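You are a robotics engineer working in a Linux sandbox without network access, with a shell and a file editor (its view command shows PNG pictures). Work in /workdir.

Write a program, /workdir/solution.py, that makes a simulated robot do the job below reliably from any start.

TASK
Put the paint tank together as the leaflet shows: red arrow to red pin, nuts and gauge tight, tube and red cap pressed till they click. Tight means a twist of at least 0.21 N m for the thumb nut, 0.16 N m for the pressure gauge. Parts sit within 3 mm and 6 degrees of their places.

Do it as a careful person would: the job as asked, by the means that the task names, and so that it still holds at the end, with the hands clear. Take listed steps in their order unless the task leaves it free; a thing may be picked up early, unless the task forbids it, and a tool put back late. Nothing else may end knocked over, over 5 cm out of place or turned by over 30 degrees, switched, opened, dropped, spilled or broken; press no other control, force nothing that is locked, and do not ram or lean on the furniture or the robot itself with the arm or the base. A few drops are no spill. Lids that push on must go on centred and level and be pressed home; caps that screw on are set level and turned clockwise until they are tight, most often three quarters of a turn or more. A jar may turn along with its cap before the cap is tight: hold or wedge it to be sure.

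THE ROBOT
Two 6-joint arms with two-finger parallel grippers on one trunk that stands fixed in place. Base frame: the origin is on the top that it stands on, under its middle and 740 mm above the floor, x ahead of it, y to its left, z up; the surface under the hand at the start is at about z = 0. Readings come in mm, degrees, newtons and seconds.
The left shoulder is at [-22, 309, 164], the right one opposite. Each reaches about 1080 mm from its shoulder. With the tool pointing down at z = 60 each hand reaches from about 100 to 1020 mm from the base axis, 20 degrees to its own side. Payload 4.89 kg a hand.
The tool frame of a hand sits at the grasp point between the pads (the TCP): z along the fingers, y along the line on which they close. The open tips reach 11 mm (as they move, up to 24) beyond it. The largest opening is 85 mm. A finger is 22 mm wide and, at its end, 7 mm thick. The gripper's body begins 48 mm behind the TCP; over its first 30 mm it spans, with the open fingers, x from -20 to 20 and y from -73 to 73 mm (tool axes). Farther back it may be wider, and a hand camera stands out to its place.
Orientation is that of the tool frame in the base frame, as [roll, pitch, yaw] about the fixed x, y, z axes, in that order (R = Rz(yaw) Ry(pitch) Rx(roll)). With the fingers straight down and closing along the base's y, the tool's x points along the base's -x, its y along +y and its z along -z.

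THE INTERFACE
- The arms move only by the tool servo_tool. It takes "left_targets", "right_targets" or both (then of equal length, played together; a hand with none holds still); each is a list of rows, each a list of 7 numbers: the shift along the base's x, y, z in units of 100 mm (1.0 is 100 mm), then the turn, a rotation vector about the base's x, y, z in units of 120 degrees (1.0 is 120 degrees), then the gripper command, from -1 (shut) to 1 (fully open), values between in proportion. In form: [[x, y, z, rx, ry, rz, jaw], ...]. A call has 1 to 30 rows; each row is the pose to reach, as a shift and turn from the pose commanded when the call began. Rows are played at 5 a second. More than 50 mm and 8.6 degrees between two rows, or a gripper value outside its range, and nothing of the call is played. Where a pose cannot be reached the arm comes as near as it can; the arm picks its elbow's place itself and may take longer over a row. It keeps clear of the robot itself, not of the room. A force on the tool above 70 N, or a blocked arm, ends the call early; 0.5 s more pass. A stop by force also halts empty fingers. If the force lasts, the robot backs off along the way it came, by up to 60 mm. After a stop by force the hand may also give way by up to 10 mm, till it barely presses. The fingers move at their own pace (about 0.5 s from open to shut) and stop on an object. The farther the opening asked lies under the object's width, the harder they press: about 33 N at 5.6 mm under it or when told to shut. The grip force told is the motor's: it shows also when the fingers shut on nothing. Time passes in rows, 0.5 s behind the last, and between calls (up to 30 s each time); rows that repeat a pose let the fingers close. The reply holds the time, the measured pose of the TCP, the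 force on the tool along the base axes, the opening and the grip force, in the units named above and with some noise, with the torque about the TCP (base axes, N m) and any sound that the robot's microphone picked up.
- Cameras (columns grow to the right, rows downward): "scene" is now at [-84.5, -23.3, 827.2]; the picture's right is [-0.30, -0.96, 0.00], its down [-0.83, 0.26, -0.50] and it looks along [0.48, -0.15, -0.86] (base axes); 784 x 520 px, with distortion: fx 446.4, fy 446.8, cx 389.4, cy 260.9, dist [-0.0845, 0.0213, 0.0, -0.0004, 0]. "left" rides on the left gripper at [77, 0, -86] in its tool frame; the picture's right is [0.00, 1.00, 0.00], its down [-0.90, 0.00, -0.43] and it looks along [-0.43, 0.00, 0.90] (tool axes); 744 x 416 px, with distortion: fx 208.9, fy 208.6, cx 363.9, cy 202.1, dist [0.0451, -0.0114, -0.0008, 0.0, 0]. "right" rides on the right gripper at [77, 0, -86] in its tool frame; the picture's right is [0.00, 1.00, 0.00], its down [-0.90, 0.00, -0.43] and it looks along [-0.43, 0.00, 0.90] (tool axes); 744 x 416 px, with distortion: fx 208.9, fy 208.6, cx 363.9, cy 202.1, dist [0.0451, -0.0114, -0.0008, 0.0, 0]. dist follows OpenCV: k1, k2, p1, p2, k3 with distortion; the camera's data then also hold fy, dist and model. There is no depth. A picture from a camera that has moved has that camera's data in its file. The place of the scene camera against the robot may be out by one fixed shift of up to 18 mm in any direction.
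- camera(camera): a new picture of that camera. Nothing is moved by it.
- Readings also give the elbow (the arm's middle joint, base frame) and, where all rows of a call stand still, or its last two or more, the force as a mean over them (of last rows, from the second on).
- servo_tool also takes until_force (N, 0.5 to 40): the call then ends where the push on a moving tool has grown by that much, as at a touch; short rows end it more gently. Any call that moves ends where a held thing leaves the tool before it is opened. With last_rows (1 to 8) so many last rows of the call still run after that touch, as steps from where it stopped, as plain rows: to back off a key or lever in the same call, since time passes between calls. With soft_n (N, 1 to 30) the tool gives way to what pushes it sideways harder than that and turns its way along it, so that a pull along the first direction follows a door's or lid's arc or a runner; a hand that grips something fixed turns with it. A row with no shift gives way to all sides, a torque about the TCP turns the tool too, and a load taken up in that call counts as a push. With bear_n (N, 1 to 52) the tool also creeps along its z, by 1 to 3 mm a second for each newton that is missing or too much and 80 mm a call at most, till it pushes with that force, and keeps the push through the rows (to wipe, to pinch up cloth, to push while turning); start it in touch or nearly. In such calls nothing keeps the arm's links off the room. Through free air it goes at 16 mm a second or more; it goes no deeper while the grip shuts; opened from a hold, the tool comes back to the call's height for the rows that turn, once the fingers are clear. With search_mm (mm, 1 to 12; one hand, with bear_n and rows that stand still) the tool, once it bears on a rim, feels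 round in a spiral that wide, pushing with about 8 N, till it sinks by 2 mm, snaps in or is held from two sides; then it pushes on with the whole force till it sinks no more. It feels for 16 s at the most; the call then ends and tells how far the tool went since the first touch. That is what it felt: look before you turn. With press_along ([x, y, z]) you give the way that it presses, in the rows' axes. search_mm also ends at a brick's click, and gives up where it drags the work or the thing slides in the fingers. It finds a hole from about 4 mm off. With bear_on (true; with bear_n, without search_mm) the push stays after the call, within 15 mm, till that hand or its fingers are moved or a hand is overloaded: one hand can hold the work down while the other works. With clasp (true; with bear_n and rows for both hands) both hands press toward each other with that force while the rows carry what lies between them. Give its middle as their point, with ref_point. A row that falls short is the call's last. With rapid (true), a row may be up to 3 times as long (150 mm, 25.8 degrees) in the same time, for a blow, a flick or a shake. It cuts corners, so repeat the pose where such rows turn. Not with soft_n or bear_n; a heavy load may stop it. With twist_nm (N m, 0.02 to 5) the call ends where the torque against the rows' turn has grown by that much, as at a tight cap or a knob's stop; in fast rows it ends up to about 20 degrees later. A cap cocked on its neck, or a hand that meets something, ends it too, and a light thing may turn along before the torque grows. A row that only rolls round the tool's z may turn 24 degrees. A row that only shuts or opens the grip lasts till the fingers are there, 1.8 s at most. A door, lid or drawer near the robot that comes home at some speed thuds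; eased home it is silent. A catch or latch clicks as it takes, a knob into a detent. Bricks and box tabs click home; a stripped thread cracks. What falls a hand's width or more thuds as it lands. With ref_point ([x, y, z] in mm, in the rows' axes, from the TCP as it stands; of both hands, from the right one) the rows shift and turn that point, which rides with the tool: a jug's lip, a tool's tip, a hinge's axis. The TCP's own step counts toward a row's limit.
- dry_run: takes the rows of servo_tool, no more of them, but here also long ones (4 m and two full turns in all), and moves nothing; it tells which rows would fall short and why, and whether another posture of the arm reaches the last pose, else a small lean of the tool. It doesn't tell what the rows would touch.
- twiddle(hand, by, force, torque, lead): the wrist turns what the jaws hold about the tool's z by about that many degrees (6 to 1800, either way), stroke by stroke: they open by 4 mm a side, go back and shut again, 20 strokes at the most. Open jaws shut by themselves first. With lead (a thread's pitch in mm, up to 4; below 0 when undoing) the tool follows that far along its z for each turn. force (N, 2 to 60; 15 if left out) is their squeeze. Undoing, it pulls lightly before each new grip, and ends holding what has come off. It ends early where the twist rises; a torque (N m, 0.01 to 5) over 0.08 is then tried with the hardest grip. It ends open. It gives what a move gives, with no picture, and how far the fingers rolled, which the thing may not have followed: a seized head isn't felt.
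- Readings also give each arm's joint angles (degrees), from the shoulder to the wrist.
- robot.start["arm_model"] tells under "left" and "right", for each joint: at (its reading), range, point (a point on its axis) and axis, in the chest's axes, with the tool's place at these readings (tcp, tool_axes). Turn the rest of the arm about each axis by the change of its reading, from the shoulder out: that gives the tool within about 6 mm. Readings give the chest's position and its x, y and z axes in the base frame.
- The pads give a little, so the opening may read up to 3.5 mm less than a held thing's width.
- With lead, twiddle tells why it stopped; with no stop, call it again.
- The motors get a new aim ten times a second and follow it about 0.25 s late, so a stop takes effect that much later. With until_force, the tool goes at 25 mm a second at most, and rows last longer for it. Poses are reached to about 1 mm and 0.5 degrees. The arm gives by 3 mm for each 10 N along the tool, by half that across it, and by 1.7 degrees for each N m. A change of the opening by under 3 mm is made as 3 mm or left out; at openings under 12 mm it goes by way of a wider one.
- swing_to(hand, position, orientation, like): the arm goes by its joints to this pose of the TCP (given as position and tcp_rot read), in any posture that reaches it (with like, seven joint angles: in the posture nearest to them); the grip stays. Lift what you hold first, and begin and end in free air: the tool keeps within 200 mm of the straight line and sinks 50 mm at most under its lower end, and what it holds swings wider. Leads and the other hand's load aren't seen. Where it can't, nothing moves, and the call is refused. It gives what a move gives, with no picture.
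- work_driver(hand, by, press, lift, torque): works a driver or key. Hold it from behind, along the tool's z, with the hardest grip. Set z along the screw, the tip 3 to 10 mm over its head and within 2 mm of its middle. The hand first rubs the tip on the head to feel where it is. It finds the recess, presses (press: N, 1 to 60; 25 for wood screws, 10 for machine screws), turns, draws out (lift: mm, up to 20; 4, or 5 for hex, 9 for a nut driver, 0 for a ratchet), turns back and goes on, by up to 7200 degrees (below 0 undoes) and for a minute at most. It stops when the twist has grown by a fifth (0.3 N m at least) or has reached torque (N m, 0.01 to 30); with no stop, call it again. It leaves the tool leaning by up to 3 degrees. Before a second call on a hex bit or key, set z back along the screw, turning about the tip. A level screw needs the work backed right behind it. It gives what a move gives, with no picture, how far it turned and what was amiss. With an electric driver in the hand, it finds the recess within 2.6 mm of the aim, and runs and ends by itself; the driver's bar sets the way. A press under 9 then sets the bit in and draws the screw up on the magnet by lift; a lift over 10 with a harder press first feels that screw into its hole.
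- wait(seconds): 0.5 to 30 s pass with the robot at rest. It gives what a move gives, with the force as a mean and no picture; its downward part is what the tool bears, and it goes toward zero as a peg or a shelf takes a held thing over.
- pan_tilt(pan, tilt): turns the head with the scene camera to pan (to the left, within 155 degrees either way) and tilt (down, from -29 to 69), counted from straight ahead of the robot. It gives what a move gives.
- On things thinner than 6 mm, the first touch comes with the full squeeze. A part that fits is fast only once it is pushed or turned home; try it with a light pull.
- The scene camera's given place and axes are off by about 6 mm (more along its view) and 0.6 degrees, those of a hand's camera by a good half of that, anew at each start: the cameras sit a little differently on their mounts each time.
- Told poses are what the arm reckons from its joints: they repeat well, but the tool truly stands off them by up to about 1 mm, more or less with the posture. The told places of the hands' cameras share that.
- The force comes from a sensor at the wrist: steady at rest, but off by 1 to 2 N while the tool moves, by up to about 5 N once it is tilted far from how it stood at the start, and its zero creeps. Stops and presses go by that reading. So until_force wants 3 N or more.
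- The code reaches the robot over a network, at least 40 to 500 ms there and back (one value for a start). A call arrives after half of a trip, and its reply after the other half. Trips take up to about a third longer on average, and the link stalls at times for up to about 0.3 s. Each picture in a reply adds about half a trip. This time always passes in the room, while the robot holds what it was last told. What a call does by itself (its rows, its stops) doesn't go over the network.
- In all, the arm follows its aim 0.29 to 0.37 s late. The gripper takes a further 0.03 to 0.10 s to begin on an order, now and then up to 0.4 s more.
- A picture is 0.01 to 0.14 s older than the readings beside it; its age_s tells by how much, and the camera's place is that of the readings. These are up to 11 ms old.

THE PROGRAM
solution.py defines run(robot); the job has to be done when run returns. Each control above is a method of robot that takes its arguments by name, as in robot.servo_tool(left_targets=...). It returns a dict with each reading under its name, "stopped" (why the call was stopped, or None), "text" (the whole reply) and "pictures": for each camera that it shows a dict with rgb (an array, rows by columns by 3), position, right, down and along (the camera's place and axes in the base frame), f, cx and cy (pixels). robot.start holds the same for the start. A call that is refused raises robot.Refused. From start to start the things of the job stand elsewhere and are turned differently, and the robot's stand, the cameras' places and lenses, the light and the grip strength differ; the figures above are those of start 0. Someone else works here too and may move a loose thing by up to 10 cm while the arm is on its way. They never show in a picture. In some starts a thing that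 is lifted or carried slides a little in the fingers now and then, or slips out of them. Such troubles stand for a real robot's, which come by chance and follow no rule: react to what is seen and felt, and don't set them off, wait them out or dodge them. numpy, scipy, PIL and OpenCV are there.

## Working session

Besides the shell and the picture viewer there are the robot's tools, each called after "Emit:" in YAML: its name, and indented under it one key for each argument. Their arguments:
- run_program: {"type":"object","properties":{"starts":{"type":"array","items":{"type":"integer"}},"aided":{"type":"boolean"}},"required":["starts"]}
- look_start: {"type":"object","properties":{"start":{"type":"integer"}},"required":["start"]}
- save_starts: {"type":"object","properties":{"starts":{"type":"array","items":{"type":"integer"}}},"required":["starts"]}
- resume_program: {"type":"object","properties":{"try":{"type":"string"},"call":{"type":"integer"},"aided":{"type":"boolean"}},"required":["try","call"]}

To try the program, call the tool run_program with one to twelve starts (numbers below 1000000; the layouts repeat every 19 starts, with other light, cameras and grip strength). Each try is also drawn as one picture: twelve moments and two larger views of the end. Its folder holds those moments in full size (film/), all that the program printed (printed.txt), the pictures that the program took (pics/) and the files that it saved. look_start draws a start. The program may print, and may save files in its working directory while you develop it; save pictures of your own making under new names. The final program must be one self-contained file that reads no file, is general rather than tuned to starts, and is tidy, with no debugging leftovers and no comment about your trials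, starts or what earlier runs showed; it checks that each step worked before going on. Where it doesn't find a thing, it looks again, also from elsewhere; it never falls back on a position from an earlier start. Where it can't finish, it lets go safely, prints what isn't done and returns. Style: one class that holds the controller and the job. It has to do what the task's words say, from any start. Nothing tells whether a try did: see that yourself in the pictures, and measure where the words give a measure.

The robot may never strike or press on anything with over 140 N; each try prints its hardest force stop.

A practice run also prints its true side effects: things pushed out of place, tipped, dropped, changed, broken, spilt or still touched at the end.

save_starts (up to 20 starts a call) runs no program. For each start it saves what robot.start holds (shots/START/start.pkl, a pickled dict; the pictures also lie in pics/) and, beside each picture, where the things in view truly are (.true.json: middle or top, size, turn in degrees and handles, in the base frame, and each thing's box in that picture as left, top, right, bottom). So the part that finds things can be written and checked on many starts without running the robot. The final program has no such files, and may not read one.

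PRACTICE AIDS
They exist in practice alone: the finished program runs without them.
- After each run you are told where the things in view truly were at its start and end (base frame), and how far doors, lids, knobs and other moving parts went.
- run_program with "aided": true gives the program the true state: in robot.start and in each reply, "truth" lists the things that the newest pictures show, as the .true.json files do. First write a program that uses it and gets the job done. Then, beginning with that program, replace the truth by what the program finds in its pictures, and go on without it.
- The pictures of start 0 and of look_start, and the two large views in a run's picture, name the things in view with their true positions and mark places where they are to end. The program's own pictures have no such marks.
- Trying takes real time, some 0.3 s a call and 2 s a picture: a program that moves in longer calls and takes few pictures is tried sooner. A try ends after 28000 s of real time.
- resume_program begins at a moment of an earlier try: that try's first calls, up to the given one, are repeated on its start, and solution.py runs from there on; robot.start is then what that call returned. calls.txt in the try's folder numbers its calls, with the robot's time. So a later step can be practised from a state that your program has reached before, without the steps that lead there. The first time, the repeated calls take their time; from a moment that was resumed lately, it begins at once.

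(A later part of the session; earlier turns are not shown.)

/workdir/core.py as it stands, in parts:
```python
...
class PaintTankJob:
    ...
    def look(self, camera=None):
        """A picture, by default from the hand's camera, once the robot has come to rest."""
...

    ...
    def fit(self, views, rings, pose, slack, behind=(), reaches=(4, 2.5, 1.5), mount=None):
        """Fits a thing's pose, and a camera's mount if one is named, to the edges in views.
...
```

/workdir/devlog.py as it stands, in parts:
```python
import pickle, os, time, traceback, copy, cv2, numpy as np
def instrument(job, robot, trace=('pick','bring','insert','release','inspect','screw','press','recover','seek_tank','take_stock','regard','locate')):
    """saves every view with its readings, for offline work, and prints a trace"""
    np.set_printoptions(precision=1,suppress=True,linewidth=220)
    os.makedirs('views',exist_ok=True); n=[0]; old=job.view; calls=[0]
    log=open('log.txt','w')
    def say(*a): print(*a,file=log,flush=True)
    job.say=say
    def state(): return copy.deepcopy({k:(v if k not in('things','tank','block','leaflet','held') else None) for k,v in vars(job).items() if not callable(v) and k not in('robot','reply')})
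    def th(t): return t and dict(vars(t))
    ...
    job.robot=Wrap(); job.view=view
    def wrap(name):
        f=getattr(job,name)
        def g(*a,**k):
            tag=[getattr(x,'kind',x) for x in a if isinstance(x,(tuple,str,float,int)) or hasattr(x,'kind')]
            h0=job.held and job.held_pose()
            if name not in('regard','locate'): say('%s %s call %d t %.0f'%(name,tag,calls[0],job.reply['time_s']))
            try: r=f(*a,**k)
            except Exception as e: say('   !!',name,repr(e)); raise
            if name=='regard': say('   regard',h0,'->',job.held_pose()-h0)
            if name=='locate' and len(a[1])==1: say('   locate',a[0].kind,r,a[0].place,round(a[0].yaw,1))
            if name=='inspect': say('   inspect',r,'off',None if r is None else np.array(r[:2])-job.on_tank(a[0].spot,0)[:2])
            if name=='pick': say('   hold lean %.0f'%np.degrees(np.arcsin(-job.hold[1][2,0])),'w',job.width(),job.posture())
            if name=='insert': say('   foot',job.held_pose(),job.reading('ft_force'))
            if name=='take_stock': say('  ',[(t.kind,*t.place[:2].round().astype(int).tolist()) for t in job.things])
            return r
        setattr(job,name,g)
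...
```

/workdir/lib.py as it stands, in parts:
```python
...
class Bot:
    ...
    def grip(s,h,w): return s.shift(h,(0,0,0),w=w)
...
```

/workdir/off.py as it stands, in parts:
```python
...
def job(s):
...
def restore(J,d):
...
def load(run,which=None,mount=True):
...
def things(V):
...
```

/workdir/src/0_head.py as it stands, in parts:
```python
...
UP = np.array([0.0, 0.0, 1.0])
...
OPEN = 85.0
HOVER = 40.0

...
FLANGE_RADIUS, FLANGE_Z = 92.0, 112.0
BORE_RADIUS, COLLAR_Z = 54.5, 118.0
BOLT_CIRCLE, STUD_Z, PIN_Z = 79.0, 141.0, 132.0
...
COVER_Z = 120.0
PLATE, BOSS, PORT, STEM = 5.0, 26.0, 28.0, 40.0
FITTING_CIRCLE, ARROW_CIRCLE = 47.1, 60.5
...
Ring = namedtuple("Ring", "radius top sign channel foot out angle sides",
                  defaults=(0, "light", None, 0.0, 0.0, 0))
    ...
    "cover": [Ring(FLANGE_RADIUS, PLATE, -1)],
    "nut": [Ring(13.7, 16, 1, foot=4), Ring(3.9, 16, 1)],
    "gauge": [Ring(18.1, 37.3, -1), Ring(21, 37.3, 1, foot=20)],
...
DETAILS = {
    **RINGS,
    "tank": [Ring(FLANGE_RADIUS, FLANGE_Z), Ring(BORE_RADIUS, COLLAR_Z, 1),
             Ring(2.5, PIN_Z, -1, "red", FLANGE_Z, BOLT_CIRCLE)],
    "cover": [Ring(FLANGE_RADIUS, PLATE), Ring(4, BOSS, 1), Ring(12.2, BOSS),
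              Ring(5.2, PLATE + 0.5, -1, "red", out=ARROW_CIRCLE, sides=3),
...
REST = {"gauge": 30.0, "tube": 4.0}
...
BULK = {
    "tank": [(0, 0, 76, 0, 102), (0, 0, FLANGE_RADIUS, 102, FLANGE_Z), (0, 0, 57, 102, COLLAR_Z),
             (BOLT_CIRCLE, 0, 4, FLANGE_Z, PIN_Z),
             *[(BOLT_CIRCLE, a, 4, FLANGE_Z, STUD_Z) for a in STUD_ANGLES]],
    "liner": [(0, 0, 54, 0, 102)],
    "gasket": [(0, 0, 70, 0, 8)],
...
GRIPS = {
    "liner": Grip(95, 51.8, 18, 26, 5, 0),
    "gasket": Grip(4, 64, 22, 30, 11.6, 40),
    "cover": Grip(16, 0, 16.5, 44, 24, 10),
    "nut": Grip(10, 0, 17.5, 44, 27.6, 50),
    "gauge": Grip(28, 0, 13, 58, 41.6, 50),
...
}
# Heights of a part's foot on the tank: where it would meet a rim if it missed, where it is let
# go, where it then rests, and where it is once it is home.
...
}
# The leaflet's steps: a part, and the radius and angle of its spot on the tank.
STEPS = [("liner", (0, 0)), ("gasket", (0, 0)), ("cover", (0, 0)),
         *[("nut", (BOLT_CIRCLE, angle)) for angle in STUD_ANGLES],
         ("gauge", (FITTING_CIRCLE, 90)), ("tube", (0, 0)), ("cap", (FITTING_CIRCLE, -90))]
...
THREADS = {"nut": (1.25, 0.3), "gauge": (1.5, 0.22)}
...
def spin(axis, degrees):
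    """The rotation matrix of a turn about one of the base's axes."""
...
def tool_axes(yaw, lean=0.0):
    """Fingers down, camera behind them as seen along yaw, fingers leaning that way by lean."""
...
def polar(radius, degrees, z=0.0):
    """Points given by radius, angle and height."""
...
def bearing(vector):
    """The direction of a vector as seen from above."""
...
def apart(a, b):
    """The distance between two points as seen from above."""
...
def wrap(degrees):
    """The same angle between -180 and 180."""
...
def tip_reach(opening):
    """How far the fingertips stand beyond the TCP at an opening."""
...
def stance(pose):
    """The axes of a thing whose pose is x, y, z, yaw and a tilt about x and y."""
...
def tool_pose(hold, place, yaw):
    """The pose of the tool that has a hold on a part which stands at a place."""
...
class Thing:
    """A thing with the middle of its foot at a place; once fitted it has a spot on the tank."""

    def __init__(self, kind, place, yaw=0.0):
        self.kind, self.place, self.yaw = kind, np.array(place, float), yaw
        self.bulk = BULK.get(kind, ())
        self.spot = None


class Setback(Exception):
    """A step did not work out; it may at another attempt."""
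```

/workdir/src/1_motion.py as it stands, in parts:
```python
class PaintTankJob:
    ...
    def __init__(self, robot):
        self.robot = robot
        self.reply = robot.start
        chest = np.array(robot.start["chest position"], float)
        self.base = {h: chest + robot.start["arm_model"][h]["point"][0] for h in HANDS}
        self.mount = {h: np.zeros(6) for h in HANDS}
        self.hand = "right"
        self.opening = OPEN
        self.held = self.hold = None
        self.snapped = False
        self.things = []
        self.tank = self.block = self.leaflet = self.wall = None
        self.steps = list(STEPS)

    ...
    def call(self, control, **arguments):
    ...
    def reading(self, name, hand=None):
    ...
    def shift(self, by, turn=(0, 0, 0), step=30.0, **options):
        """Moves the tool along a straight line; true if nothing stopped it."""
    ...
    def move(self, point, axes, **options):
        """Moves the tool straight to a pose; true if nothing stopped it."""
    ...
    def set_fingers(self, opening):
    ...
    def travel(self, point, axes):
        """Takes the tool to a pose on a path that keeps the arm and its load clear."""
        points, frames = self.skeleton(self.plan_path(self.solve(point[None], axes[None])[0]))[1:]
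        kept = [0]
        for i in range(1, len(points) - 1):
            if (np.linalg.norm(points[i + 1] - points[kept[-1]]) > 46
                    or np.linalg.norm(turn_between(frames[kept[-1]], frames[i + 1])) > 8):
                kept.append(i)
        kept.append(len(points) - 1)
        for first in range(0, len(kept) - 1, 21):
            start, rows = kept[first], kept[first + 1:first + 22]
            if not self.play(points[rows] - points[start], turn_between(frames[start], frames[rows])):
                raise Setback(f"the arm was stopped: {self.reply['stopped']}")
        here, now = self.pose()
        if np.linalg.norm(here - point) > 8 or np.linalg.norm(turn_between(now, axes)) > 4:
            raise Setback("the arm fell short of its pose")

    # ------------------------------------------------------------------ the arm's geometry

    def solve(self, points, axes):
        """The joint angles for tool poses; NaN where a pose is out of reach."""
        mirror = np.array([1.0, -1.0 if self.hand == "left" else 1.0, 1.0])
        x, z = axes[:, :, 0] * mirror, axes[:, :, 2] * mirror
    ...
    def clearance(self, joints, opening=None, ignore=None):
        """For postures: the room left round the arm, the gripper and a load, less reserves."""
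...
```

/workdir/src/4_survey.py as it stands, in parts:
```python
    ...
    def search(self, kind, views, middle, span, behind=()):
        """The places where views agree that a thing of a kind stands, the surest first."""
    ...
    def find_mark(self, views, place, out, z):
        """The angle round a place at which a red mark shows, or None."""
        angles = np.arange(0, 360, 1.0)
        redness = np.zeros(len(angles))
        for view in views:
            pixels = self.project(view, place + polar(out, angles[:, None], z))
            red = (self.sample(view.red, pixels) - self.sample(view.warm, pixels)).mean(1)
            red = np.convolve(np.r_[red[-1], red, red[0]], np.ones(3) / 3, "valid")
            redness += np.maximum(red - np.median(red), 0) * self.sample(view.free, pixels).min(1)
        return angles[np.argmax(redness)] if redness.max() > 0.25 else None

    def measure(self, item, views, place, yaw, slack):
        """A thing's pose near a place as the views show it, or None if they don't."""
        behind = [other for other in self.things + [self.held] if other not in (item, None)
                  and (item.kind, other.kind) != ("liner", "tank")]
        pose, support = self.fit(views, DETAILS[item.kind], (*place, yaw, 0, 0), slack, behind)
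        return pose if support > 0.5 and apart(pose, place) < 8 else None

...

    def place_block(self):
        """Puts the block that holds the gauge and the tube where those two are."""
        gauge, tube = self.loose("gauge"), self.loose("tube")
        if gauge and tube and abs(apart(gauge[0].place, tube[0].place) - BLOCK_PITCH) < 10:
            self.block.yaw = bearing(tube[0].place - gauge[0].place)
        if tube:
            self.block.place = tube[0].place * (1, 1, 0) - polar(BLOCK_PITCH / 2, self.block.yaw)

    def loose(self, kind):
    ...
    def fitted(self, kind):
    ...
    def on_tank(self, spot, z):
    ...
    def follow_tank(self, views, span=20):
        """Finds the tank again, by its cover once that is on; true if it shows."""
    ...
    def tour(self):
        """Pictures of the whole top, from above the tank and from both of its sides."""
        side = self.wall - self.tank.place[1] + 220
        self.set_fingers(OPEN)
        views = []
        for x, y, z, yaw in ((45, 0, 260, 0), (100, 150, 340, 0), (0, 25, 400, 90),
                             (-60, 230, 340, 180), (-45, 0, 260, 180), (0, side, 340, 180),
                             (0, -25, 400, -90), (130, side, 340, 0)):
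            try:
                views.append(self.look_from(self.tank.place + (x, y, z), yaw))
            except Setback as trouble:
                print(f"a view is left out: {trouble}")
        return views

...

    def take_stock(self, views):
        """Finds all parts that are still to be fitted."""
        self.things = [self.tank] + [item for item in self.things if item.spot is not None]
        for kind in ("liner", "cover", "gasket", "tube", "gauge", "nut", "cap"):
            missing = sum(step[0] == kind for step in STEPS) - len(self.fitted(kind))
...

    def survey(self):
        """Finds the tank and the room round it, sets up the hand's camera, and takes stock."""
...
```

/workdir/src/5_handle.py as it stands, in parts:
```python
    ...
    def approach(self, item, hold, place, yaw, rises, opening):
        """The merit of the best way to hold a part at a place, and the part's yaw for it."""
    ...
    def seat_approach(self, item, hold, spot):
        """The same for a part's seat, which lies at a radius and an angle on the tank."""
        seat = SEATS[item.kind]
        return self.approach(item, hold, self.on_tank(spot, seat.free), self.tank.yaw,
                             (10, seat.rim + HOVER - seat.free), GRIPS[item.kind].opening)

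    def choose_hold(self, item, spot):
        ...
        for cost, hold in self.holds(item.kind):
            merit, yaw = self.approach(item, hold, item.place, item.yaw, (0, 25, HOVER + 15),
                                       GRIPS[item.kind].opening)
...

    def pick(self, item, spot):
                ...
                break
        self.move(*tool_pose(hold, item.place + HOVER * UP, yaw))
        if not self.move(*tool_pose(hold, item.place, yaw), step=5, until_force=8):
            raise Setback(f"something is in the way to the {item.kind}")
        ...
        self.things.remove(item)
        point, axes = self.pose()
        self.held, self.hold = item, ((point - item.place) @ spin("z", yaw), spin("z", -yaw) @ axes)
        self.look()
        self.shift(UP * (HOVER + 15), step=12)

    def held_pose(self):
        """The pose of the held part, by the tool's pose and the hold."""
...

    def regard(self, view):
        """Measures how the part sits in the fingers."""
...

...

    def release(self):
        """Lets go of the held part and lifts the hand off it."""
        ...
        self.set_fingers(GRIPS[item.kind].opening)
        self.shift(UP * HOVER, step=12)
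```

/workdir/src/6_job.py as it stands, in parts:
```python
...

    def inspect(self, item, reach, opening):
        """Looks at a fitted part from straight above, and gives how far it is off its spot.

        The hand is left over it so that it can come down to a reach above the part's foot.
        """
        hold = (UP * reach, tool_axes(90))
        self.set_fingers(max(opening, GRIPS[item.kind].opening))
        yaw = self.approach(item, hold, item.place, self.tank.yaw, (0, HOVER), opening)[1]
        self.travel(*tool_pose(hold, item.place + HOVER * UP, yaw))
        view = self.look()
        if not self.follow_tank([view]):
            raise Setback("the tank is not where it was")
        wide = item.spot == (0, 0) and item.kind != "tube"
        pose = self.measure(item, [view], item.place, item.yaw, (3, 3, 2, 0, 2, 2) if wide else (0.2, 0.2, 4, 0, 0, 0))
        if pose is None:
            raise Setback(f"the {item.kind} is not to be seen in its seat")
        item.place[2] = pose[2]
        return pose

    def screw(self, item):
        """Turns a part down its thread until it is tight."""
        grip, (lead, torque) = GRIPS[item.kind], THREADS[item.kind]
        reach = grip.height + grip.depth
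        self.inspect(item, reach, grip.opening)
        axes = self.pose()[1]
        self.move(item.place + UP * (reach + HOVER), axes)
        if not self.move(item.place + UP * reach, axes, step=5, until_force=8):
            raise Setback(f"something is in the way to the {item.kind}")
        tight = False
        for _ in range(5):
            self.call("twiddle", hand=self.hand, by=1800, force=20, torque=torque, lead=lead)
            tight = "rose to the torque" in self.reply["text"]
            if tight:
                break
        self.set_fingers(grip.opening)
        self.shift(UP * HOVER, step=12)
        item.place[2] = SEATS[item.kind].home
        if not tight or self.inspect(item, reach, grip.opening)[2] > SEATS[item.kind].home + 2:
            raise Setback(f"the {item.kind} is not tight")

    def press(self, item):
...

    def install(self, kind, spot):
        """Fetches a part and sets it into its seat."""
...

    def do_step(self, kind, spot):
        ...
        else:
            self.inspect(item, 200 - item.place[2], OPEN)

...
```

Emit:
run_program:
  starts: [0]

```text
start 0: the program ran to its end; ended at 88 s after 69 calls; force stops 0; side effects: none; picture: runs/017_start0/film.png
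truly, at the start (base frame, mm): tank liner middle [452.0, -336.0, 51.0], turned -94.0 degrees; rubber gasket middle [298.0, -346.0, 4.0], turned -95.0 degrees; tank cover middle [416.0, 100.0, 20.0], turned 95.0 degrees; thumb nut middle [118.0, -73.0, 8.0], turned -32.0 degrees; thumb nut middle [221.0, 14.0, 8.0], turned 167.0 degrees; thumb nut middle [281.0, 128.0, 8.0], turned -12.0 degrees; thumb nut middle [281.0, -5.0, 8.0], turned -165.0 degrees; pressure gauge middle [476.0, -448.0, 49.0], turned -113.0 degrees; pickup tube middle [541.0, -475.0, 77.0], turned -113.0 degrees; regulator cap middle [241.0, -479.0, 10.0], turned -131.0 degrees; paint tank middle [328.0, -145.0, 71.0], turned -90.0 degrees; fitting block middle [508.0, -461.0, 20.0], turned -113.0 degrees; leaflet middle [645.0, -176.0, 133.0], turned -89.0 degrees
truly, at the end (base frame, mm): tank liner middle [452.0, -336.0, 51.0], turned -94.0 degrees; rubber gasket middle [298.0, -346.0, 4.0], turned -95.0 degrees; tank cover middle [416.0, 100.0, 20.0], turned 95.0 degrees; thumb nut middle [118.0, -73.0, 8.0], turned -32.0 degrees; thumb nut middle [221.0, 14.0, 8.0], turned 167.0 degrees; thumb nut middle [281.0, 128.0, 8.0], turned -12.0 degrees; thumb nut middle [281.0, -5.0, 8.0], turned -165.0 degrees; pressure gauge middle [476.0, -448.0, 49.0], turned -113.0 degrees; pickup tube middle [541.0, -475.0, 77.0], turned -113.0 degrees; regulator cap middle [241.0, -479.0, 10.0], turned -131.0 degrees; paint tank middle [328.0, -145.0, 71.0], turned -90.0 degrees; leaflet middle [645.0, -176.0, 133.0], turned -89.0 degrees; mangled spike middle [438.0, 460.0, 46.0], turned -90.0 degrees; fitting block middle [508.0, -461.0, 20.0], turned -113.0 degrees; mangled spike middle [258.0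, 460.0, 46.0], turned -90.0 degrees; short shutter middle [348.0, 600.0, 67.0], turned -90.0 degrees
(0, 0, -30) [ 0.  -0.1 -0.5] [ 0.   0.  -0.4] [ 0.   0.  -0.4] [ 180.     0.1 -159.9]
(0, 0, -10) [-0.1  0.1 -0.7] [-0.3  0.  -0.7] [-0.3  0.  -0.7] [ 180.     0.1 -159.9]
(0, 0, -5) [-0.5  0.1 -0.2] [-0.4  0.1  0. ] [-0.4  0.1  0. ] [ 180.     0.1 -159.9]
(1, 0, 0) [-0.3 -0.2 -0.2] [-0.3 -0.1 -0.3] [-0.3 -0.1 -0.3] [ 180.     0.1 -159.9]
(1, 0, 0) [-0.2 -0.6 -0.4] [-0.3 -0.6 -0.4] [-0.3 -0.5 -0.4] [ 180.     0.1 -159.9]
(-1, 0, 0) [-0.3 -0.2 -0.1] [-0.3 -0.3  0. ] [-0.3 -0.3  0. ] [ 180.     0.1 -159.9]
(0, 1, 0) [ 0.2 -0.2 -0.1] [ 0.1 -0.3 -0.1] [ 0.1 -0.3 -0.1] [ 180.     0.1 -159.9]
(0, -0.5, 0) [ 0.1  0.2 -0.1] [ 0.1  0.2 -0.1] [ 0.1  0.2 -0.1] [ 180.     0.1 -159.9]
(0, 0, -5) [ 0.2  0.1 -0.6] [ 0.1  0.  -0.5] [ 0.1  0.  -0.5] [ 180.     0.1 -159.9]
(0, 0, 5) [-0.3  0.1  0. ] [-0.3  0.1 -0.1] [-0.3  0.1 -0.1] [ 180.     0.1 -159.9]
(0, 0, -5) [ 0.   0.4 -0.3] [-0.1  0.3 -0.2] [-0.1  0.3 -0.3] [ 180.     0.1 -159.9]
(30, 0, 0) [-0.4 -0.2 -1.1] [-0.6 -0.2 -1. ] [-0.6 -0.2 -1. ] [ 180.     0.1 -159.9]
(0, 0, -8) [-0.1 -0.2 -0.5] [-0.2 -0.2 -0.4] [-0.2 -0.2 -0.4] [ 180.     0.1 -159.9]
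(0, 30, 0) [-0.6 -0.4 -0.7] [-0.6 -0.5 -0.6] [-0.6 -0.5 -0.7] [ 180.     0.1 -159.9]
(0, 0, -8) [-0.5 -0.2 -0.8] [-0.6 -0.2 -0.7] [-0.6 -0.2 -0.7] [ 180.     0.1 -159.9]
(-30, -30, 0) [-0.5 -0.4 -1.2] [-0.5 -0.3 -1.3] [-0.5 -0.3 -1.3] [ 180.     0.1 -159.9]
(0, 0, -8) [-0.5  0.  -0.8] [-0.5  0.  -0.6] [-0.5  0.  -0.6] [ 180.     0.1 -159.9]
(0, 0, 0) [-0.5  0.  -0.6] [-0.5  0.  -0.6] [-0.5  0.  -0.6] [ 180.     0.1 -159.9]
(0, 0, 0) [-0.5  0.  -0.6] [-0.5  0.  -0.6] [-0.5  0.  -0.6] [ 180.     0.1 -159.9]
(0, 0, -8) [-0.5 -0.1 -0.5] [-0.6 -0.1 -0.6] [-0.6 -0.1 -0.6] [ 180.     0.1 -159.9]
(0, 0, -8) [-0.7 -0.3 -0.3] [-0.6 -0.3 -0.1] [-0.6 -0.3 -0.1] [ 180.     0.1 -159.9]
(0, 0, -8) [-0.4  0.1 -0.5] [-0.4  0.  -0.4] [-0.4  0.  -0.4] [ 180.     0.1 -159.9]
```

```bash
cd /workdir && python3 - <<'E'
def sub(f,*pairs):
    s=open(f).read()
    for a,b in pairs:
        assert a in s,(f,a)
        s=s.replace(a,b)
    open(f,'w').write(s)
def cut(f,a,b,new):
    s=open(f).read(); i=s.index(a); j=s.index(b,i) if b else len(s); open(f,'w').write(s[:i]+new+s[j:])
open('ed.py','w').write('''def sub(f,*pairs):
    f='/workdir/src/'+f; s=open(f).read()
    for a,b in pairs:
        assert a in s,(f,a)
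        s=s.replace(a,b)
    open(f,'w').write(s)
def cut(f,a,b,new):
    f='/workdir/src/'+f; s=open(f).read(); i=s.index(a); j=s.index(b,i) if b else len(s); open(f,'w').write(s[:i]+new+s[j:])
''')
from ed import *
sub('0_head.py',('Ring(13.7, 16, 1, foot=4), Ring(3.9, 16, 1)','Ring(13.7, 16, 1, foot=5), Ring(4.3, 16, 1)'),('HOVER = 40.0','HOVER, SEAT_HOVER = 48.0, 25.0'))
cut('0_head.py','# Heights of a part','# The leaflet','''# Heights of a part's foot on the tank: where it would meet a rim if it missed, under which it is
# surely in, how far it is lowered, where it then rests, and where it is once it is home.
Seat = namedtuple("Seat", "rim entered lowest rest home")
SEATS = {
    "liner": Seat(STUD_Z, 100, 20, 12.5, 12.5),
    "gasket": Seat(STUD_Z, 122, 113, FLANGE_Z, FLANGE_Z),
    "cover": Seat(STUD_Z, 126, 115, COVER_Z, COVER_Z),
    "nut": Seat(STUD_Z, 137, 129, 133, 125.5),
    "gauge": Seat(COVER_Z + PORT, 145.5, 139, 143, 138.5),
    "tube": Seat(COVER_Z + BOSS, 120, 32, 26, 24.5),
    "cap": Seat(COVER_Z + STEM, 155, 146, 149.5, 148),
}
WIDE = ("liner", "gasket", "cover")
# How far the liner swings toward the fingers as they open.
LINER_SWING = 1.5
''')
sub('1_motion.py',('''        self.opening = OPEN
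''','''        self.opening = OPEN
        self.clear_z = 0.0
'''),('''            raise Setback("the arm fell short of its pose")
''','''            raise Setback("the arm fell short of its pose")
        self.clear_z = point[2]

    def rise(self):
        """Lifts the tool straight up to the height at which it last arrived."""
        self.shift(UP * max(self.clear_z - self.pose()[0][2], 0), step=12)
'''),('''        kept = [0]
''','''        self.clear_z, kept = 0.0, [0]
'''))
sub('4_survey.py',('''        return angles[np.argmax(redness)] if redness.max() > 0.25 else None
''','''        if redness.max() < 0.25:
            return None
        near = (np.abs(wrap(angles - angles[np.argmax(redness)])) < 16) & (redness > redness.max() / 2)
        return bearing(polar(redness[near], angles[near]).sum(0))
'''))
cut('4_survey.py','    def measure(','    def place_block','''    def measure(self, item, views, guesses, slack):
        """A thing's pose near the guess that the views bear out best, or None if there is none."""
        behind = [other for other in self.things + [self.held] if other not in (item, None)
                  and (item.kind, other.kind) != ("liner", "tank") and item is not self.held]
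        best, most = None, 0.55
        for guess in guesses:
            pose, support = self.fit(views, DETAILS[item.kind], guess, slack, behind)
            if support > most and apart(pose, guess) < 8:
                best, most = pose, support + 0.02
        return best

    def locate(self, item, views, span):
        """Finds a standing thing again within a span of where it was; true if it shows."""
        mark = {"tank": (BOLT_CIRCLE, np.linspace(FLANGE_Z, PIN_Z, 6)),
                "cover": (ARROW_CIRCLE + np.linspace(-5, 5, 5), PLATE)}.get(item.kind)
        others = [other for other in self.things if other.kind == item.kind and other is not item]
        guesses = [(*item.place, item.yaw, 0, 0)]
        for place in self.search(item.kind, views, item.place, span)[:4]:
            yaw = self.find_mark(views, place, *mark) if mark else item.yaw
            if yaw is not None and all(apart(place, other.place) > 15 for other in others):
                guesses.insert(-1, (*place, yaw, 0, 0))
        pose = self.measure(item, views, guesses, (3, 3, 0, 2 * bool(mark), 0, 0))
        if pose is not None:
            item.place, item.yaw = pose[:3], pose[3]
            self.place_block()
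        return pose is not None

''')
cut('4_survey.py','    def take_stock','    def survey','''    def seated(self, item, views):
        """The pose of a part in its seat, or None if the views don't show it there."""
        seat = SEATS[item.kind]
        guesses = [(*self.on_tank(item.spot, z), self.tank.yaw, 0, 0) for z in {seat.rest, seat.home}]
        slack = (3, 3, 2, 2 * (item.kind == "cover"), 2, 2) if item.kind in WIDE else (0.3, 0.3, 4, 0, 0, 0)
        return self.measure(item, views, guesses, slack)

    def take_stock(self, views):
        """Finds all parts that are still to be fitted; the one in turn may be in its seat."""
        kind, spot = self.steps[0]
        self.things = [self.tank] + [item for item in self.things if item.spot is not None
                                     and (item.kind, item.spot) != (kind, spot)]
        item = Thing(kind, self.on_tank(spot, SEATS[kind].rest), self.tank.yaw, spot)
        if self.seated(item, views) is not None:
            self.things.append(item)
        for kind in ("liner", "cover", "gasket", "tube", "gauge", "nut", "cap"):
            missing = sum(step[0] == kind for step in STEPS) - len(self.fitted(kind))
            middle = np.array([*self.tank.place[:2], REST.get(kind, 0.0)])
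            for place in self.search(kind, views, middle, 420, self.things) if missing else ():
                item = Thing(kind, place)
                if len(self.loose(kind)) < missing and self.locate(item, views, 12):
                    self.things.append(item)
        self.place_block()
        self.things.append(self.block)

''')
sub('0_head.py',('''place, yaw=0.0):
        self.kind, self.place, self.yaw = kind, np.array(place, float), yaw
        self.bulk = BULK.get(kind, ())
        self.spot = None''','''place, yaw=0.0, spot=None):
        self.kind, self.place, self.yaw, self.spot = kind, np.array(place, float), yaw, spot
        self.bulk = BULK.get(kind, ())'''))
sub('5_handle.py',('''        return self.approach(item, hold, self.on_tank(spot, seat.free), self.tank.yaw,
                             (10, seat.rim + HOVER - seat.free), GRIPS[item.kind].opening)''','''        low = max(seat.rest + 8, seat.lowest + 20 * (item.kind == "liner"), 128 * (item.kind == "gasket"))
        return self.approach(item, hold, self.on_tank(spot, low), self.tank.yaw,
                             (0, seat.rim + SEAT_HOVER - low), GRIPS[item.kind].opening)'''),('(0, 25, HOVER + 15)','(0, HOVER / 2, HOVER)'),
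('''        self.move(*tool_pose(hold, item.place + HOVER * UP, yaw))
''','''        self.move(*tool_pose(hold, item.place + (HOVER - 10) * UP, yaw), step=8)
'''),
('''        point, axes = self.pose()
        self.held, self.hold = item, ((point - item.place) @ spin("z", yaw), spin("z", -yaw) @ axes)
        self.look()
        self.shift(UP * (HOVER + 15), step=12)
''','''        self.held = item
        guess = np.array([*item.place, yaw, 0, 0])
        self.note_hold(guess)
        wide = item.kind in WIDE
        self.regard([guess], (3, 3, 0, 2 * (item.kind == "cover"), 2 * wide, 2 * wide))
        self.rise()

    def note_hold(self, pose):
        """Notes where the tool is on the held part, which has a pose."""
        point, axes = self.pose()
        offset = point - pose[:3]
        if not GRIPS[self.held.kind].out:
            offset -= axes[:, 1] * ((offset - GRIPS[self.held.kind].height * stance(pose)[:, 2]) @ axes[:, 1])
        self.hold = offset @ stance(pose), stance(pose).T @ axes
'''))
cut('5_handle.py','    def regard(','    def release','''    def regard(self, guesses, slack):
        """Measures how the part sits in the fingers."""
        pose = self.measure(self.held, [self.look()], guesses, slack)
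        if pose is not None:
            self.note_hold(pose)

    def check_slide(self):
        """Measures how far the part has slid down in the fingers."""
        kind, pose = self.held.kind, self.held_pose()
        slack = (1, 1, 3, 2 * (kind == "cover"), 2, 2) if kind in WIDE else (0, 0, 3, 0, 0, 0)
        self.regard([pose - (0, 0, slide, 0, 0, 0) for slide in (0, 4, 8, 12)], slack)

    def sight_tank(self, axes):
        """Finds the tank from where the held part doesn't hide it, with the tool turned as given."""
        sides = [(40, 190, 150), (40, -190, 150), (40, 210, 230), (40, -210, 230)]
        ahead = [] if self.held.kind in WIDE else [(46, 0, 182), (46, 0, 240), (90, 0, 300)]
        points = self.tank.place + COVER_Z * UP - np.array(ahead + sides) @ axes.T
        room = self.clearance(self.solve(points, np.array([axes] * len(points))))
        for point in points[room > 5]:
            self.travel(point, axes)
            view = self.look()
            self.held_pose()
            if self.follow_tank([view], 130):
                return
        raise Setback("the tank is not to be seen")

    def bring(self, spot):
        """Carries the held part over its seat, measured afresh; gives the part's yaw there."""
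        item = self.held
        for _ in range(3):
            planned = self.on_tank(spot, 0)
            yaw = self.seat_approach(item, self.hold, spot)[1]
            self.sight_tank(tool_pose(self.hold, planned, yaw)[1])
            if apart(planned, self.on_tank(spot, 0)) < 6:
                break
        yaw = self.tank.yaw if item.kind == "cover" else yaw
        self.travel(*tool_pose(self.hold, self.on_tank(spot, SEATS[item.kind].rim + SEAT_HOVER), yaw))
        return yaw

    def insert(self, spot, yaw):
        """Lowers the held part into its seat, and tries close by where it meets the rim."""
        kind, seat = self.held.kind, SEATS[self.held.kind]
        aim = self.on_tank(spot, 0) - polar(LINER_SWING * (kind == "liner"), yaw)
        for nudge in [np.zeros(3), *polar(1.1, np.arange(0, 360, 60)), *polar(2.2, np.arange(15, 360, 30))]:
            self.check_slide()
            self.move(*tool_pose(self.hold, aim + nudge + UP * (seat.rim + 4), yaw), step=5, until_force=4)
            point, axes = tool_pose(self.hold, aim + nudge + UP * seat.lowest, yaw)
            point[2] = max(point[2], COLLAR_Z + 2 + np.abs(axes[2]) @ (11, 7, tip_reach(0)))
            self.move(point, axes, step=2, until_force=4)
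            foot = self.held_pose()[2]
            if foot < seat.entered:
                return
            self.shift(UP * (seat.rim + 6 - foot), step=12)
        raise Setback(f"the {kind} doesn't go into its seat")

''')
sub('5_handle.py',('''        self.shift(UP * HOVER, step=12)
''','''        self.rise()
'''))
cut('6_job.py','    def inspect(','    def install','''    def inspect(self, item, reach, opening):
        """Looks at a fitted part from straight above and gives its pose.

        The hand is left over it so that it can come down to a reach above the part's foot.
        """
        hold = (UP * reach, tool_axes(90))
        yaw = self.approach(item, hold, item.place, self.tank.yaw, (0, HOVER), opening)[1]
        self.travel(*tool_pose(hold, item.place + HOVER * UP, yaw))
        view = self.look()
        self.follow_tank([view])
        pose = self.seated(item, [view])
        if pose is None:
            raise Setback(f"the {item.kind} is not to be seen in its seat")
        return pose

    def screw(self, item):
        """Turns a part down its thread until it is tight."""
        grip, (lead, torque) = GRIPS[item.kind], THREADS[item.kind]
        reach, seat = grip.height + grip.depth, SEATS[item.kind]
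        self.set_fingers(grip.opening)
        place = self.inspect(item, reach, grip.opening)[:3]
        place[2] = np.clip(place[2], seat.home, seat.rest)
        axes = self.pose()[1]
        self.move(place + UP * (reach + HOVER - 10), axes, step=8)
        if not self.move(place + UP * reach, axes, step=5, until_force=8):
            raise Setback(f"something is in the way to the {item.kind}")
        tight = False
        for _ in range(5):
            self.call("twiddle", hand=self.hand, by=1800, force=20, torque=torque, lead=lead)
            tight = "rose to the torque" in self.reply["text"]
            if tight:
                break
        self.set_fingers(grip.opening)
        self.rise()
        item.place[2] = seat.home
        if not tight or self.inspect(item, reach, grip.opening)[2] > seat.home + 2.5:
            raise Setback(f"the {item.kind} is not tight")

    def press(self, item):
        """Presses a part with the shut fingertips until it clicks."""
        reach = item.bulk[-1][-1] + tip_reach(0)
        place = self.inspect(item, reach, 0)[:3]
        if self.snapped:
            return
        self.set_fingers(0)
        self.move(place + UP * (reach + 8), self.pose()[1], step=5, until_force=4)
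        self.shift(-16 * UP, step=2, until_force=4)
        for _ in range(14):
            if self.snapped or self.reading("ft_force")[2] > 55:
                break
            self.shift(-2 * UP)
        self.rise()
        if not self.snapped:
            raise Setback(f"the {item.kind} doesn't click")
        item.place[2] = SEATS[item.kind].home

''')
sub('6_job.py',('''        self.shift(UP * HOVER, step=12)
        if not self.held:''','''        self.rise()
        if not self.held:'''),('''            self.inspect(item, 200 - item.place[2], OPEN)''','''            self.set_fingers(OPEN)
            self.inspect(item, 200 - item.place[2], OPEN)'''))
s=open('devlog.py').read()
s=s.replace("'seek_tank',","'sight_tank',").replace("if name not in('regard','locate'):","if name not in('regard','locate','release','sight_tank','bring'):")
s=s.replace("if name=='regard': say('   regard',h0,'->',job.held_pose()-h0)","if name=='regard': say('   regard',h0[:3],'->',wrap(job.held_pose()-h0))").replace("import pickle,","wrap=lambda d:(d+180)%360-180\nimport pickle,").replace("    def wrap(name):","    def hook(name):").replace("wrap(name)","hook(name)")
open('devlog.py','w').write(s)
E
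./mk.sh tail_dev.py && python3 - <<'E'
from off import *
import time
np.set_printoptions(precision=1,suppress=True,linewidth=200)
J,V=load('runs/016_start1',[34,37,38,39,40,44,53,75,78,79,81,84,85,90,91])
for v in V:
    restore(J,v.d); J.steps=list(STEPS); J.held and J.held_pose(); t0=time.time(); c=J.fitted('cover')[0]; c.place[2]=120
    r=J.follow_tank([v],20 if 'seek_tank' not in v.d['who'] else 130); s=J.fit([v],DETAILS['cover'],(*c.place,c.yaw,0,0),(3,3,0,2,0,0),[o for o in J.things+[J.held] if o not in (c,None)])[1]
    print(v.n,r,round(s,2),J.tank.place,round(J.tank.yaw,1),round(time.time()-t0,1),[J.seated(n,[v]) for n in J.fitted('nut')][-1:] if 'inspect' in v.d['who'] else '')
for run,w in (('runs/016_start1',[13,17,31,37,43,74,78,84,90]),('runs/016_start2',[13,21,23])):
  J,V=load(run,w)
  for v in V:
    restore(J,v.d); J.look=lambda: v; p=J.held_pose(); J.check_slide(); print(v.n,J.held.kind,wrap(J.held_pose()-p))
E
```

```text
34 True 0.95 [ 328.5 -146.     0. ] 179.8 0.1 []
37 True 0.61 [ 329.2 -145.6    0. ] 179.8 0.2 
38 True 0.85 [ 328.9 -146.3    0. ] 179.8 0.1 
39 True 0.56 [ 329.4 -145.3    0. ] -180.3 0.2 
40 True 0.81 [ 329.  -145.4    0. ] 179.7 0.1 [array([ 272.9, -201.1,  132.5,  179.7,    0. ,    0. ])]
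44 True 0.78 [ 328.4 -145.9    0. ] 179.7 0.1 [array([384.5, -89.7, 133.3, 179.7,   0. ,   0. ])]
53 True 0.81 [ 328.3 -145.9    0. ] 179.7 0.1 [array([384.5, -89.7, 133.3, 179.7,   0. ,   0. ])]
75 True 0.9 [ 327.9 -146.5    0. ] 179.7 0.1 [array([ 383.7, -201.7,  133.7,  179.7,    0. ,    0. ])]
78 True 0.65 [ 328.2 -147.1    0. ] 180.3 0.2 
79 True 0.91 [ 327.7 -146.8    0. ] 179.9 0.1 
81 True 0.93 [ 327.9 -147.2    0. ] 179.8 0.1 [array([272.1, -89.5, 132.6, 179.8,   0. ,   0. ])]
84 False 0.54 [ 328.1 -147.     0. ] 180.0 0.1 
85 True 0.91 [ 328.  -147.4    0. ] 179.9 0.1 
90 True 0.56 [ 329.2 -147.2    0. ] 180.5 0.1 
91 True 0.99 [ 328.2 -147.4    0. ] 180.3 0.1 
13 liner [ 0.5 -1.9 -0.4  0.  -0.1  0.2]
17 gasket [-0.1 -1.7  1.5  0.   0.1 -0. ]
31 cover [ 0.1 -0.9 -3.5 -0.2 -0.5  0.2]
37 nut [0. 0. 0. 0. 0. 0.]
43 nut [-0.5  0.8  0.5  0.  -0.  -0. ]
74 nut [-0.   0.2 -0.6  0.   0.  -0. ]
78 nut [-0.1 -0.1  1.2  0.   0.   0. ]
84 gauge [0. 0. 0. 0. 0. 0.]
90 tube [-0.1  0.   0.4  0.  -0.   0. ]
13 liner [ 0.8  0.8 -2.7  0.  -0.1  0.1]
21 cover [-0.3  0.3 -0.2 -0.2  0.4  0.2]
23 cover [-0.1 -0.3 -6.  -0.4 -1.1 -0.2]
```

Emit:
run_program:
  starts: [1,2,3,5]
  aided: true

```text
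start 1: the program ran to its end; ended at 705 s after 574 calls; force stops 0; side effects: none; picture: runs/018_start1/film.png
truly, at the start (base frame, mm): tank liner middle [458.0, -338.0, 51.0], turned -90.0 degrees; rubber gasket middle [313.0, -331.0, 4.0], turned -92.0 degrees; tank cover middle [373.0, 95.0, 20.0], turned -89.0 degrees; thumb nut middle [460.0, -67.0, 8.0], turned 84.0 degrees; thumb nut middle [199.0, -110.0, 8.0], turned 168.0 degrees; thumb nut middle [156.0, 178.0, 8.0], turned -59.0 degrees; thumb nut middle [474.0, -175.0, 8.0], turned 81.0 degrees; pressure gauge middle [433.0, -488.0, 49.0], turned -103.0 degrees; pickup tube middle [501.0, -503.0, 77.0], turned -103.0 degrees; regulator cap middle [121.0, -272.0, 10.0], turned 147.0 degrees; leaflet middle [637.0, -216.0, 133.0], turned -88.0 degrees; paint tank middle [328.0, -145.0, 71.0], turned -90.0 degrees; fitting block middle [467.0, -495.0, 20.0], turned -103.0 degrees
truly, at the end (base frame, mm): tank liner middle [329.0, -146.0, 63.0], turned -11.0 degrees; rubber gasket middle [329.0, -145.0, 116.0], turned -73.0 degrees; tank cover middle [329.0, -145.0, 140.0], turned -90.0 degrees; thumb nut middle [272.0, -201.0, 141.0], turned -111.0 degrees; thumb nut middle [384.0, -201.0, 141.0], turned -164.0 degrees; thumb nut middle [272.0, -89.0, 141.0], turned -30.0 degrees; thumb nut middle [384.0, -89.0, 141.0], turned -35.0 degrees; pressure gauge middle [329.0, -192.0, 161.0], turned -152.0 degrees; pickup tube middle [329.0, -145.0, 97.0], turned -103.0 degrees; regulator cap middle [329.0, -98.0, 158.0], turned 127.0 degrees; mangled spike middle [438.0, 460.0, 46.0], turned -90.0 degrees; mangled spike middle [258.0, 460.0, 46.0], turned -90.0 degrees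; short shutter middle [348.0, 600.0, 67.0], turned -90.0 degrees; paint tank middle [328.0, -145.0, 71.0], turned -90.0 degrees; leaflet middle [637.0, -216.0, 133.0], turned -88.0 degrees
setback: the gasket has left the fingers
setback: the nut doesn't go into its seat
not done: []

start 2: the program ran to its end; ended at 794 s after 683 calls; force stops 0; side effects: tank nut is still touched; picture: runs/018_start2/film.png
truly, at the start (base frame, mm): tank liner middle [455.0, -434.0, 51.0], turned -105.0 degrees; rubber gasket middle [303.0, -440.0, 4.0], turned -90.0 degrees; tank cover middle [415.0, -34.0, 20.0], turned -84.0 degrees; thumb nut middle [468.0, -225.0, 8.0], turned 163.0 degrees; thumb nut middle [499.0, -174.0, 8.0], turned -35.0 degrees; thumb nut middle [265.0, -3.0, 8.0], turned -1.0 degrees; thumb nut middle [451.0, -171.0, 8.0], turned 81.0 degrees; pressure gauge middle [407.0, -571.0, 49.0], turned -84.0 degrees; pickup tube middle [476.0, -563.0, 77.0], turned -84.0 degrees; regulator cap middle [152.0, -312.0, 10.0], turned -110.0 degrees; fitting block middle [442.0, -567.0, 20.0], turned -84.0 degrees; paint tank middle [328.0, -245.0, 71.0], turned -90.0 degrees; leaflet middle [649.0, -316.0, 133.0], turned -91.0 degrees
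truly, at the end (base frame, mm): tank liner middle [327.0, -244.0, 63.0], turned -74.0 degrees; rubber gasket middle [328.0, -245.0, 116.0], turned 40.0 degrees; tank cover middle [330.0, -245.0, 140.0], turned -90.0 degrees; thumb nut middle [391.0, -289.0, 431.0], turned -41.0 degrees; thumb nut middle [384.0, -189.0, 141.0], turned 8.0 degrees; thumb nut middle [272.0, -301.0, 141.0], turned -51.0 degrees; thumb nut middle [387.0, -169.0, 8.0], turned 3.0 degrees; pressure gauge middle [407.0, -571.0, 49.0], turned -84.0 degrees; pickup tube middle [476.0, -563.0, 77.0], turned -84.0 degrees; regulator cap middle [152.0, -312.0, 10.0], turned -110.0 degrees; short shutter middle [348.0, 500.0, 67.0], turned -90.0 degrees; mangled spike middle [438.0, 360.0, 46.0], turned -90.0 degrees; paint tank middle [328.0, -245.0, 71.0], turned -90.0 degrees; mangled spike middle [258.0, 360.0, 46.0], turned -90.0 degrees; leaflet middle [649.0, -316.0, 133.0], turned -91.0 degrees; leaflet middle [642.0, 500.0, 133.0], turned -90.0 degrees
setback: the nut has left the fingers
setback: the nut doesn't go into its seat
setback: the nut doesn't go into its seat
setback: the nut doesn't go into its seat
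setback: the nut doesn't go into its seat
not done: [('nut', (79.0, 135.0)), ('nut', (79.0, 315.0)), ('gauge', (47.1, 90)), ('tube', (0, 0)), ('cap', (47.1, -90))]

start 3: the program ran to its end; ended at 635 s after 403 calls; force stops 0; side effects: none; picture: runs/018_start3/film.png
truly, at the start (base frame, mm): tank liner middle [460.0, -328.0, 51.0], turned -91.0 degrees; rubber gasket middle [275.0, -350.0, 4.0], turned 105.0 degrees; tank cover middle [433.0, 75.0, 20.0], turned -90.0 degrees; thumb nut middle [291.0, 131.0, 8.0], turned -130.0 degrees; thumb nut middle [181.0, -64.0, 8.0], turned 135.0 degrees; thumb nut middle [474.0, -103.0, 8.0], turned 87.0 degrees; thumb nut middle [197.0, 23.0, 8.0], turned -8.0 degrees; pressure gauge middle [493.0, -443.0, 49.0], turned -117.0 degrees; pickup tube middle [555.0, -474.0, 77.0], turned -117.0 degrees; regulator cap middle [147.0, -118.0, 10.0], turned -9.0 degrees; leaflet middle [644.0, -171.0, 133.0], turned -88.0 degrees; paint tank middle [328.0, -145.0, 71.0], turned -90.0 degrees; fitting block middle [524.0, -459.0, 20.0], turned -117.0 degrees
truly, at the end (base frame, mm): tank liner middle [328.0, -146.0, 63.0], turned -22.0 degrees; rubber gasket middle [328.0, -146.0, 116.0], turned 63.0 degrees; tank cover middle [329.0, -146.0, 140.0], turned -90.0 degrees; thumb nut middle [273.0, -201.0, 141.0], turned -170.0 degrees; thumb nut middle [384.0, -201.0, 141.0], turned 136.0 degrees; thumb nut middle [272.0, -90.0, 141.0], turned -40.0 degrees; thumb nut middle [384.0, -89.0, 141.0], turned -39.0 degrees; pressure gauge middle [330.0, -193.0, 161.0], turned -136.0 degrees; pickup tube middle [329.0, -146.0, 97.0], turned -126.0 degrees; regulator cap middle [329.0, -99.0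, 158.0], turned 1.0 degrees; mangled spike middle [438.0, 460.0, 46.0], turned -90.0 degrees; mangled spike middle [258.0, 460.0, 46.0], turned -90.0 degrees; paint tank middle [328.0, -145.0, 71.0], turned -90.0 degrees; short shutter middle [348.0, 600.0, 67.0], turned -90.0 degrees
setback: the fingers missed the gasket
setback: no tube is to be seen
not done: []

start 5: the program ran to its end; ended at 325 s after 175 calls; force stops 0; side effects: none; picture: runs/018_start5/film.png
truly, at the start (base frame, mm): tank liner middle [444.0, -519.0, 51.0], turned -103.0 degrees; rubber gasket middle [103.0, -569.0, 4.0], turned -169.0 degrees; tank cover middle [424.0, -117.0, 20.0], turned -98.0 degrees; thumb nut middle [148.0, -133.0, 8.0], turned 166.0 degrees; thumb nut middle [230.0, 60.0, 8.0], turned -87.0 degrees; thumb nut middle [280.0, -130.0, 8.0], turned -26.0 degrees; thumb nut middle [469.0, -306.0, 8.0], turned -168.0 degrees; pressure gauge middle [354.0, -637.0, 49.0], turned -96.0 degrees; pickup tube middle [424.0, -645.0, 77.0], turned -96.0 degrees; regulator cap middle [606.0, -640.0, 10.0], turned 177.0 degrees; leaflet middle [642.0, -345.0, 133.0], turned -90.0 degrees; fitting block middle [389.0, -641.0, 20.0], turned -96.0 degrees; paint tank middle [328.0, -345.0, 71.0], turned -90.0 degrees; red scrap tray middle [378.0, 85.0, 14.0], turned -90.0 degrees; mangled spike middle [438.0, 260.0, 46.0], turned -90.0 degrees
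truly, at the end (base frame, mm): tank liner middle [328.0, -344.0, 63.0], turned -82.0 degrees; rubber gasket middle [103.0, -569.0, 4.0], turned -169.0 degrees; tank cover middle [424.0, -117.0, 20.0], turned -98.0 degrees; thumb nut middle [148.0, -133.0, 8.0], turned 166.0 degrees; thumb nut middle [230.0, 60.0, 8.0], turned -87.0 degrees; thumb nut middle [280.0, -130.0, 8.0], turned -26.0 degrees; thumb nut middle [469.0, -306.0, 8.0], turned -168.0 degrees; pressure gauge middle [354.0, -637.0, 49.0], turned -96.0 degrees; pickup tube middle [424.0, -645.0, 77.0], turned -96.0 degrees; regulator cap middle [606.0, -640.0, 10.0], turned 177.0 degrees; short shutter middle [348.0, 400.0, 67.0], turned -90.0 degrees; paint tank middle [328.0, -345.0, 71.0], turned -90.0 degrees; mangled spike middle [438.0, 260.0, 46.0], turned -90.0 degrees; leaflet middle [642.0, 400.0, 133.0], turned -90.0 degrees; mangled spike middle [258.0, 260.0, 46.0], turned -90.0 degrees; leaflet middle [642.0, -345.0, 133.0], turned -90.0 degrees
setback: no clear path for the arm
setback: no clear path for the arm
setback: no clear path for the arm
setback: no clear path for the arm
setback: no clear path for the arm
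not done: [('gasket', (0, 0)), ('cover', (0, 0)), ('nut', (79.0, 45.0)), ('nut', (79.0, 225.0)), ('nut', (79.0, 135.0)), ('nut', (79.0, 315.0)), ('gauge', (47.1, 90)), ('tube', (0, 0)), ('cap', (47.1, -90))]
```

```bash
cd /workdir; cat > brief.py <<'E'
import sys,re
# brief.py run...: one line per part
for run in sys.argv[1:]:
    print('==',run); line=''; n=0
    for l in open(f'/workdir/runs/{run}/log.txt'):
        l=re.sub(r'np.float64|\'| +(?= )','',l.strip())
        if l.startswith('pick'): print(line); line=l.split(',')[0][6:]+' '+l.split(']')[-1].replace(' call ','c').split(' t')[0]
        elif l.startswith('hold'): line+=' lean'+l.split()[2]+' w'+l.split()[4]
        elif l.startswith('regard'):
            d=[float(x) for x in l.split('->')[1].strip(' []').split()]
            if max(map(abs,d[:3]))>1.2 or max(map(abs,d[4:]))>1: line+=' R(%s)'%' '.join('%.1f'%x for x in d[:3]+(d[4:] if max(map(abs,d[4:]))>1 else []))
        elif 'TOUCH' in l: line+='.'
        elif l.startswith('foot'): line+=' foot'+l.split('[')[1].split()[2]
        elif l.startswith('inspect') and ' off ' in l: line+=' z%s off%s'%(l.split('[')[1].split()[2],l.split('off')[1])
        elif l.startswith('!!') and l.split()[1] in('pick','bring','insert','inspect','press','screw','recover'): line+=' !!'+l.split('Setback')[-1][:45]
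        elif l.startswith('locate') and 'False' in l: line+=' [no %s]'%l.split()[1]
        elif l.startswith('call') and ('heard' in l or 'leant' in l or 'limit' in l): line+=' <%s c%s>'%(re.search(r'heard: \w+|\w+ leant|limit at \d+',l).group(0),l.split()[1])
        elif l.startswith('call') and 'twiddle' in l: line+=' tw'+''.join(re.findall(r'rolled: (\d+)',l))+('T' if 'rose to' in l else '')
    print(line)
E
python3 brief.py 018_start1 018_start2 018_start3 | cut -c1-260
```

```text
== 018_start1

liner c28 lean0 w5.0 foot31.5 z12.6 off [ 1.2 -1.3]
gasket c53 !!(the gasket has left the fingers)
gasket c92 lean0 w11.9 foot119.6 z112.4 off [ 0.6 -0.4]
cover c116 lean0 w24.1. foot120.7 z119.7 off [-0. -0.1]
nut c141 lean10 w28.1............ foot132.8 z130.8 off [-0.1 1. ]
nut c220 lean-0 w27.7............ foot133.8 z133. off [-0.1 0.6]
nut c298 lean10 w27.7.... foot133.4 z131.6 off [0. 0.1]
nut c336 lean10 w27.7................... !!("the nut doesnt go into its seat")... foot133.8 z131.7 off [-0.1 1.7]
gauge c469 lean-30 w41.8.... foot141.3 z141.5 off [0.2 0.2]
tube c507 lean-40 w17.6 R(0.1 -0.0 -12.2) foot32.2 z22. off [-0. 0.1]. <heard: snap c539>
cap c540 lean-40 w27.4. foot149.4 z148.1 off [ 0. -0.1]. <heard: snap c572>
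== 018_start2

liner c28 lean0 w4.8 foot30.9 z11.3 off [-0.3 1.1]
gasket c53 lean-0 w12.0 foot118.7 z111.2 off [0.2 0.2]
cover c77 lean-1 w23.9. foot120. z118.7 off [-0.1 -0.3]
nut c102 lean-0 w28.1..... foot133.6 z129.6 off [ 0. -0.2]
nut c145 lean0 w27.1.............. foot134.5 z129.9 off [ 0. -0.1]
nut c233 lean10 w28.1 <heard: thud c244> !!(the nut has left the fingers)
nut c273 lean9 w27.6 R(-0.0 0.1 1.6)................... !!("the nut doesnt go into its seat")................... !!("the nut doesnt go into its seat").................... !!("the nut doesnt go into its seat")................... !!("the nut doesnt go into its s
== 018_start3

liner c28 lean0 w4.0 R(0.5 -1.4 0.1) foot31.8 z12.4 off [-0.2 -0.8]
gasket c53 !!(the fingers missed the gasket)
gasket c89 lean0 w12.0 foot118.2 z112. off [-0.1 -0.2]
cover c113 lean0 w23.9. foot120.9 z120. off [-0. -0.]
nut c138 lean-10 w26.9 R(0.0 -0.0 1.3). foot134.4 z131.9 off [ 0.1 -0.2]
nut c161 lean-0 w27.3..... foot134.1 z132.3 off [0. 0.4]
nut c204 lean0 w27.9.... foot133.7 z132.2 off [ 0.1 -0.1]
nut c242 lean-0 w27.5..... foot134. z131.5 off [-0.1 0.5]
gauge c286 lean-20 w42.0. foot143. z141.5 off [0.2 0.2]
tube c338 lean-30 w18.1 R(0.1 -0.0 -1.3) foot32.2 z23. off [-0. 0.2]. <heard: snap c369>
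cap c370 lean-10 w27.5. foot148.2 z148.5 off [ 0. -0.]. <heard: snap c401>
```

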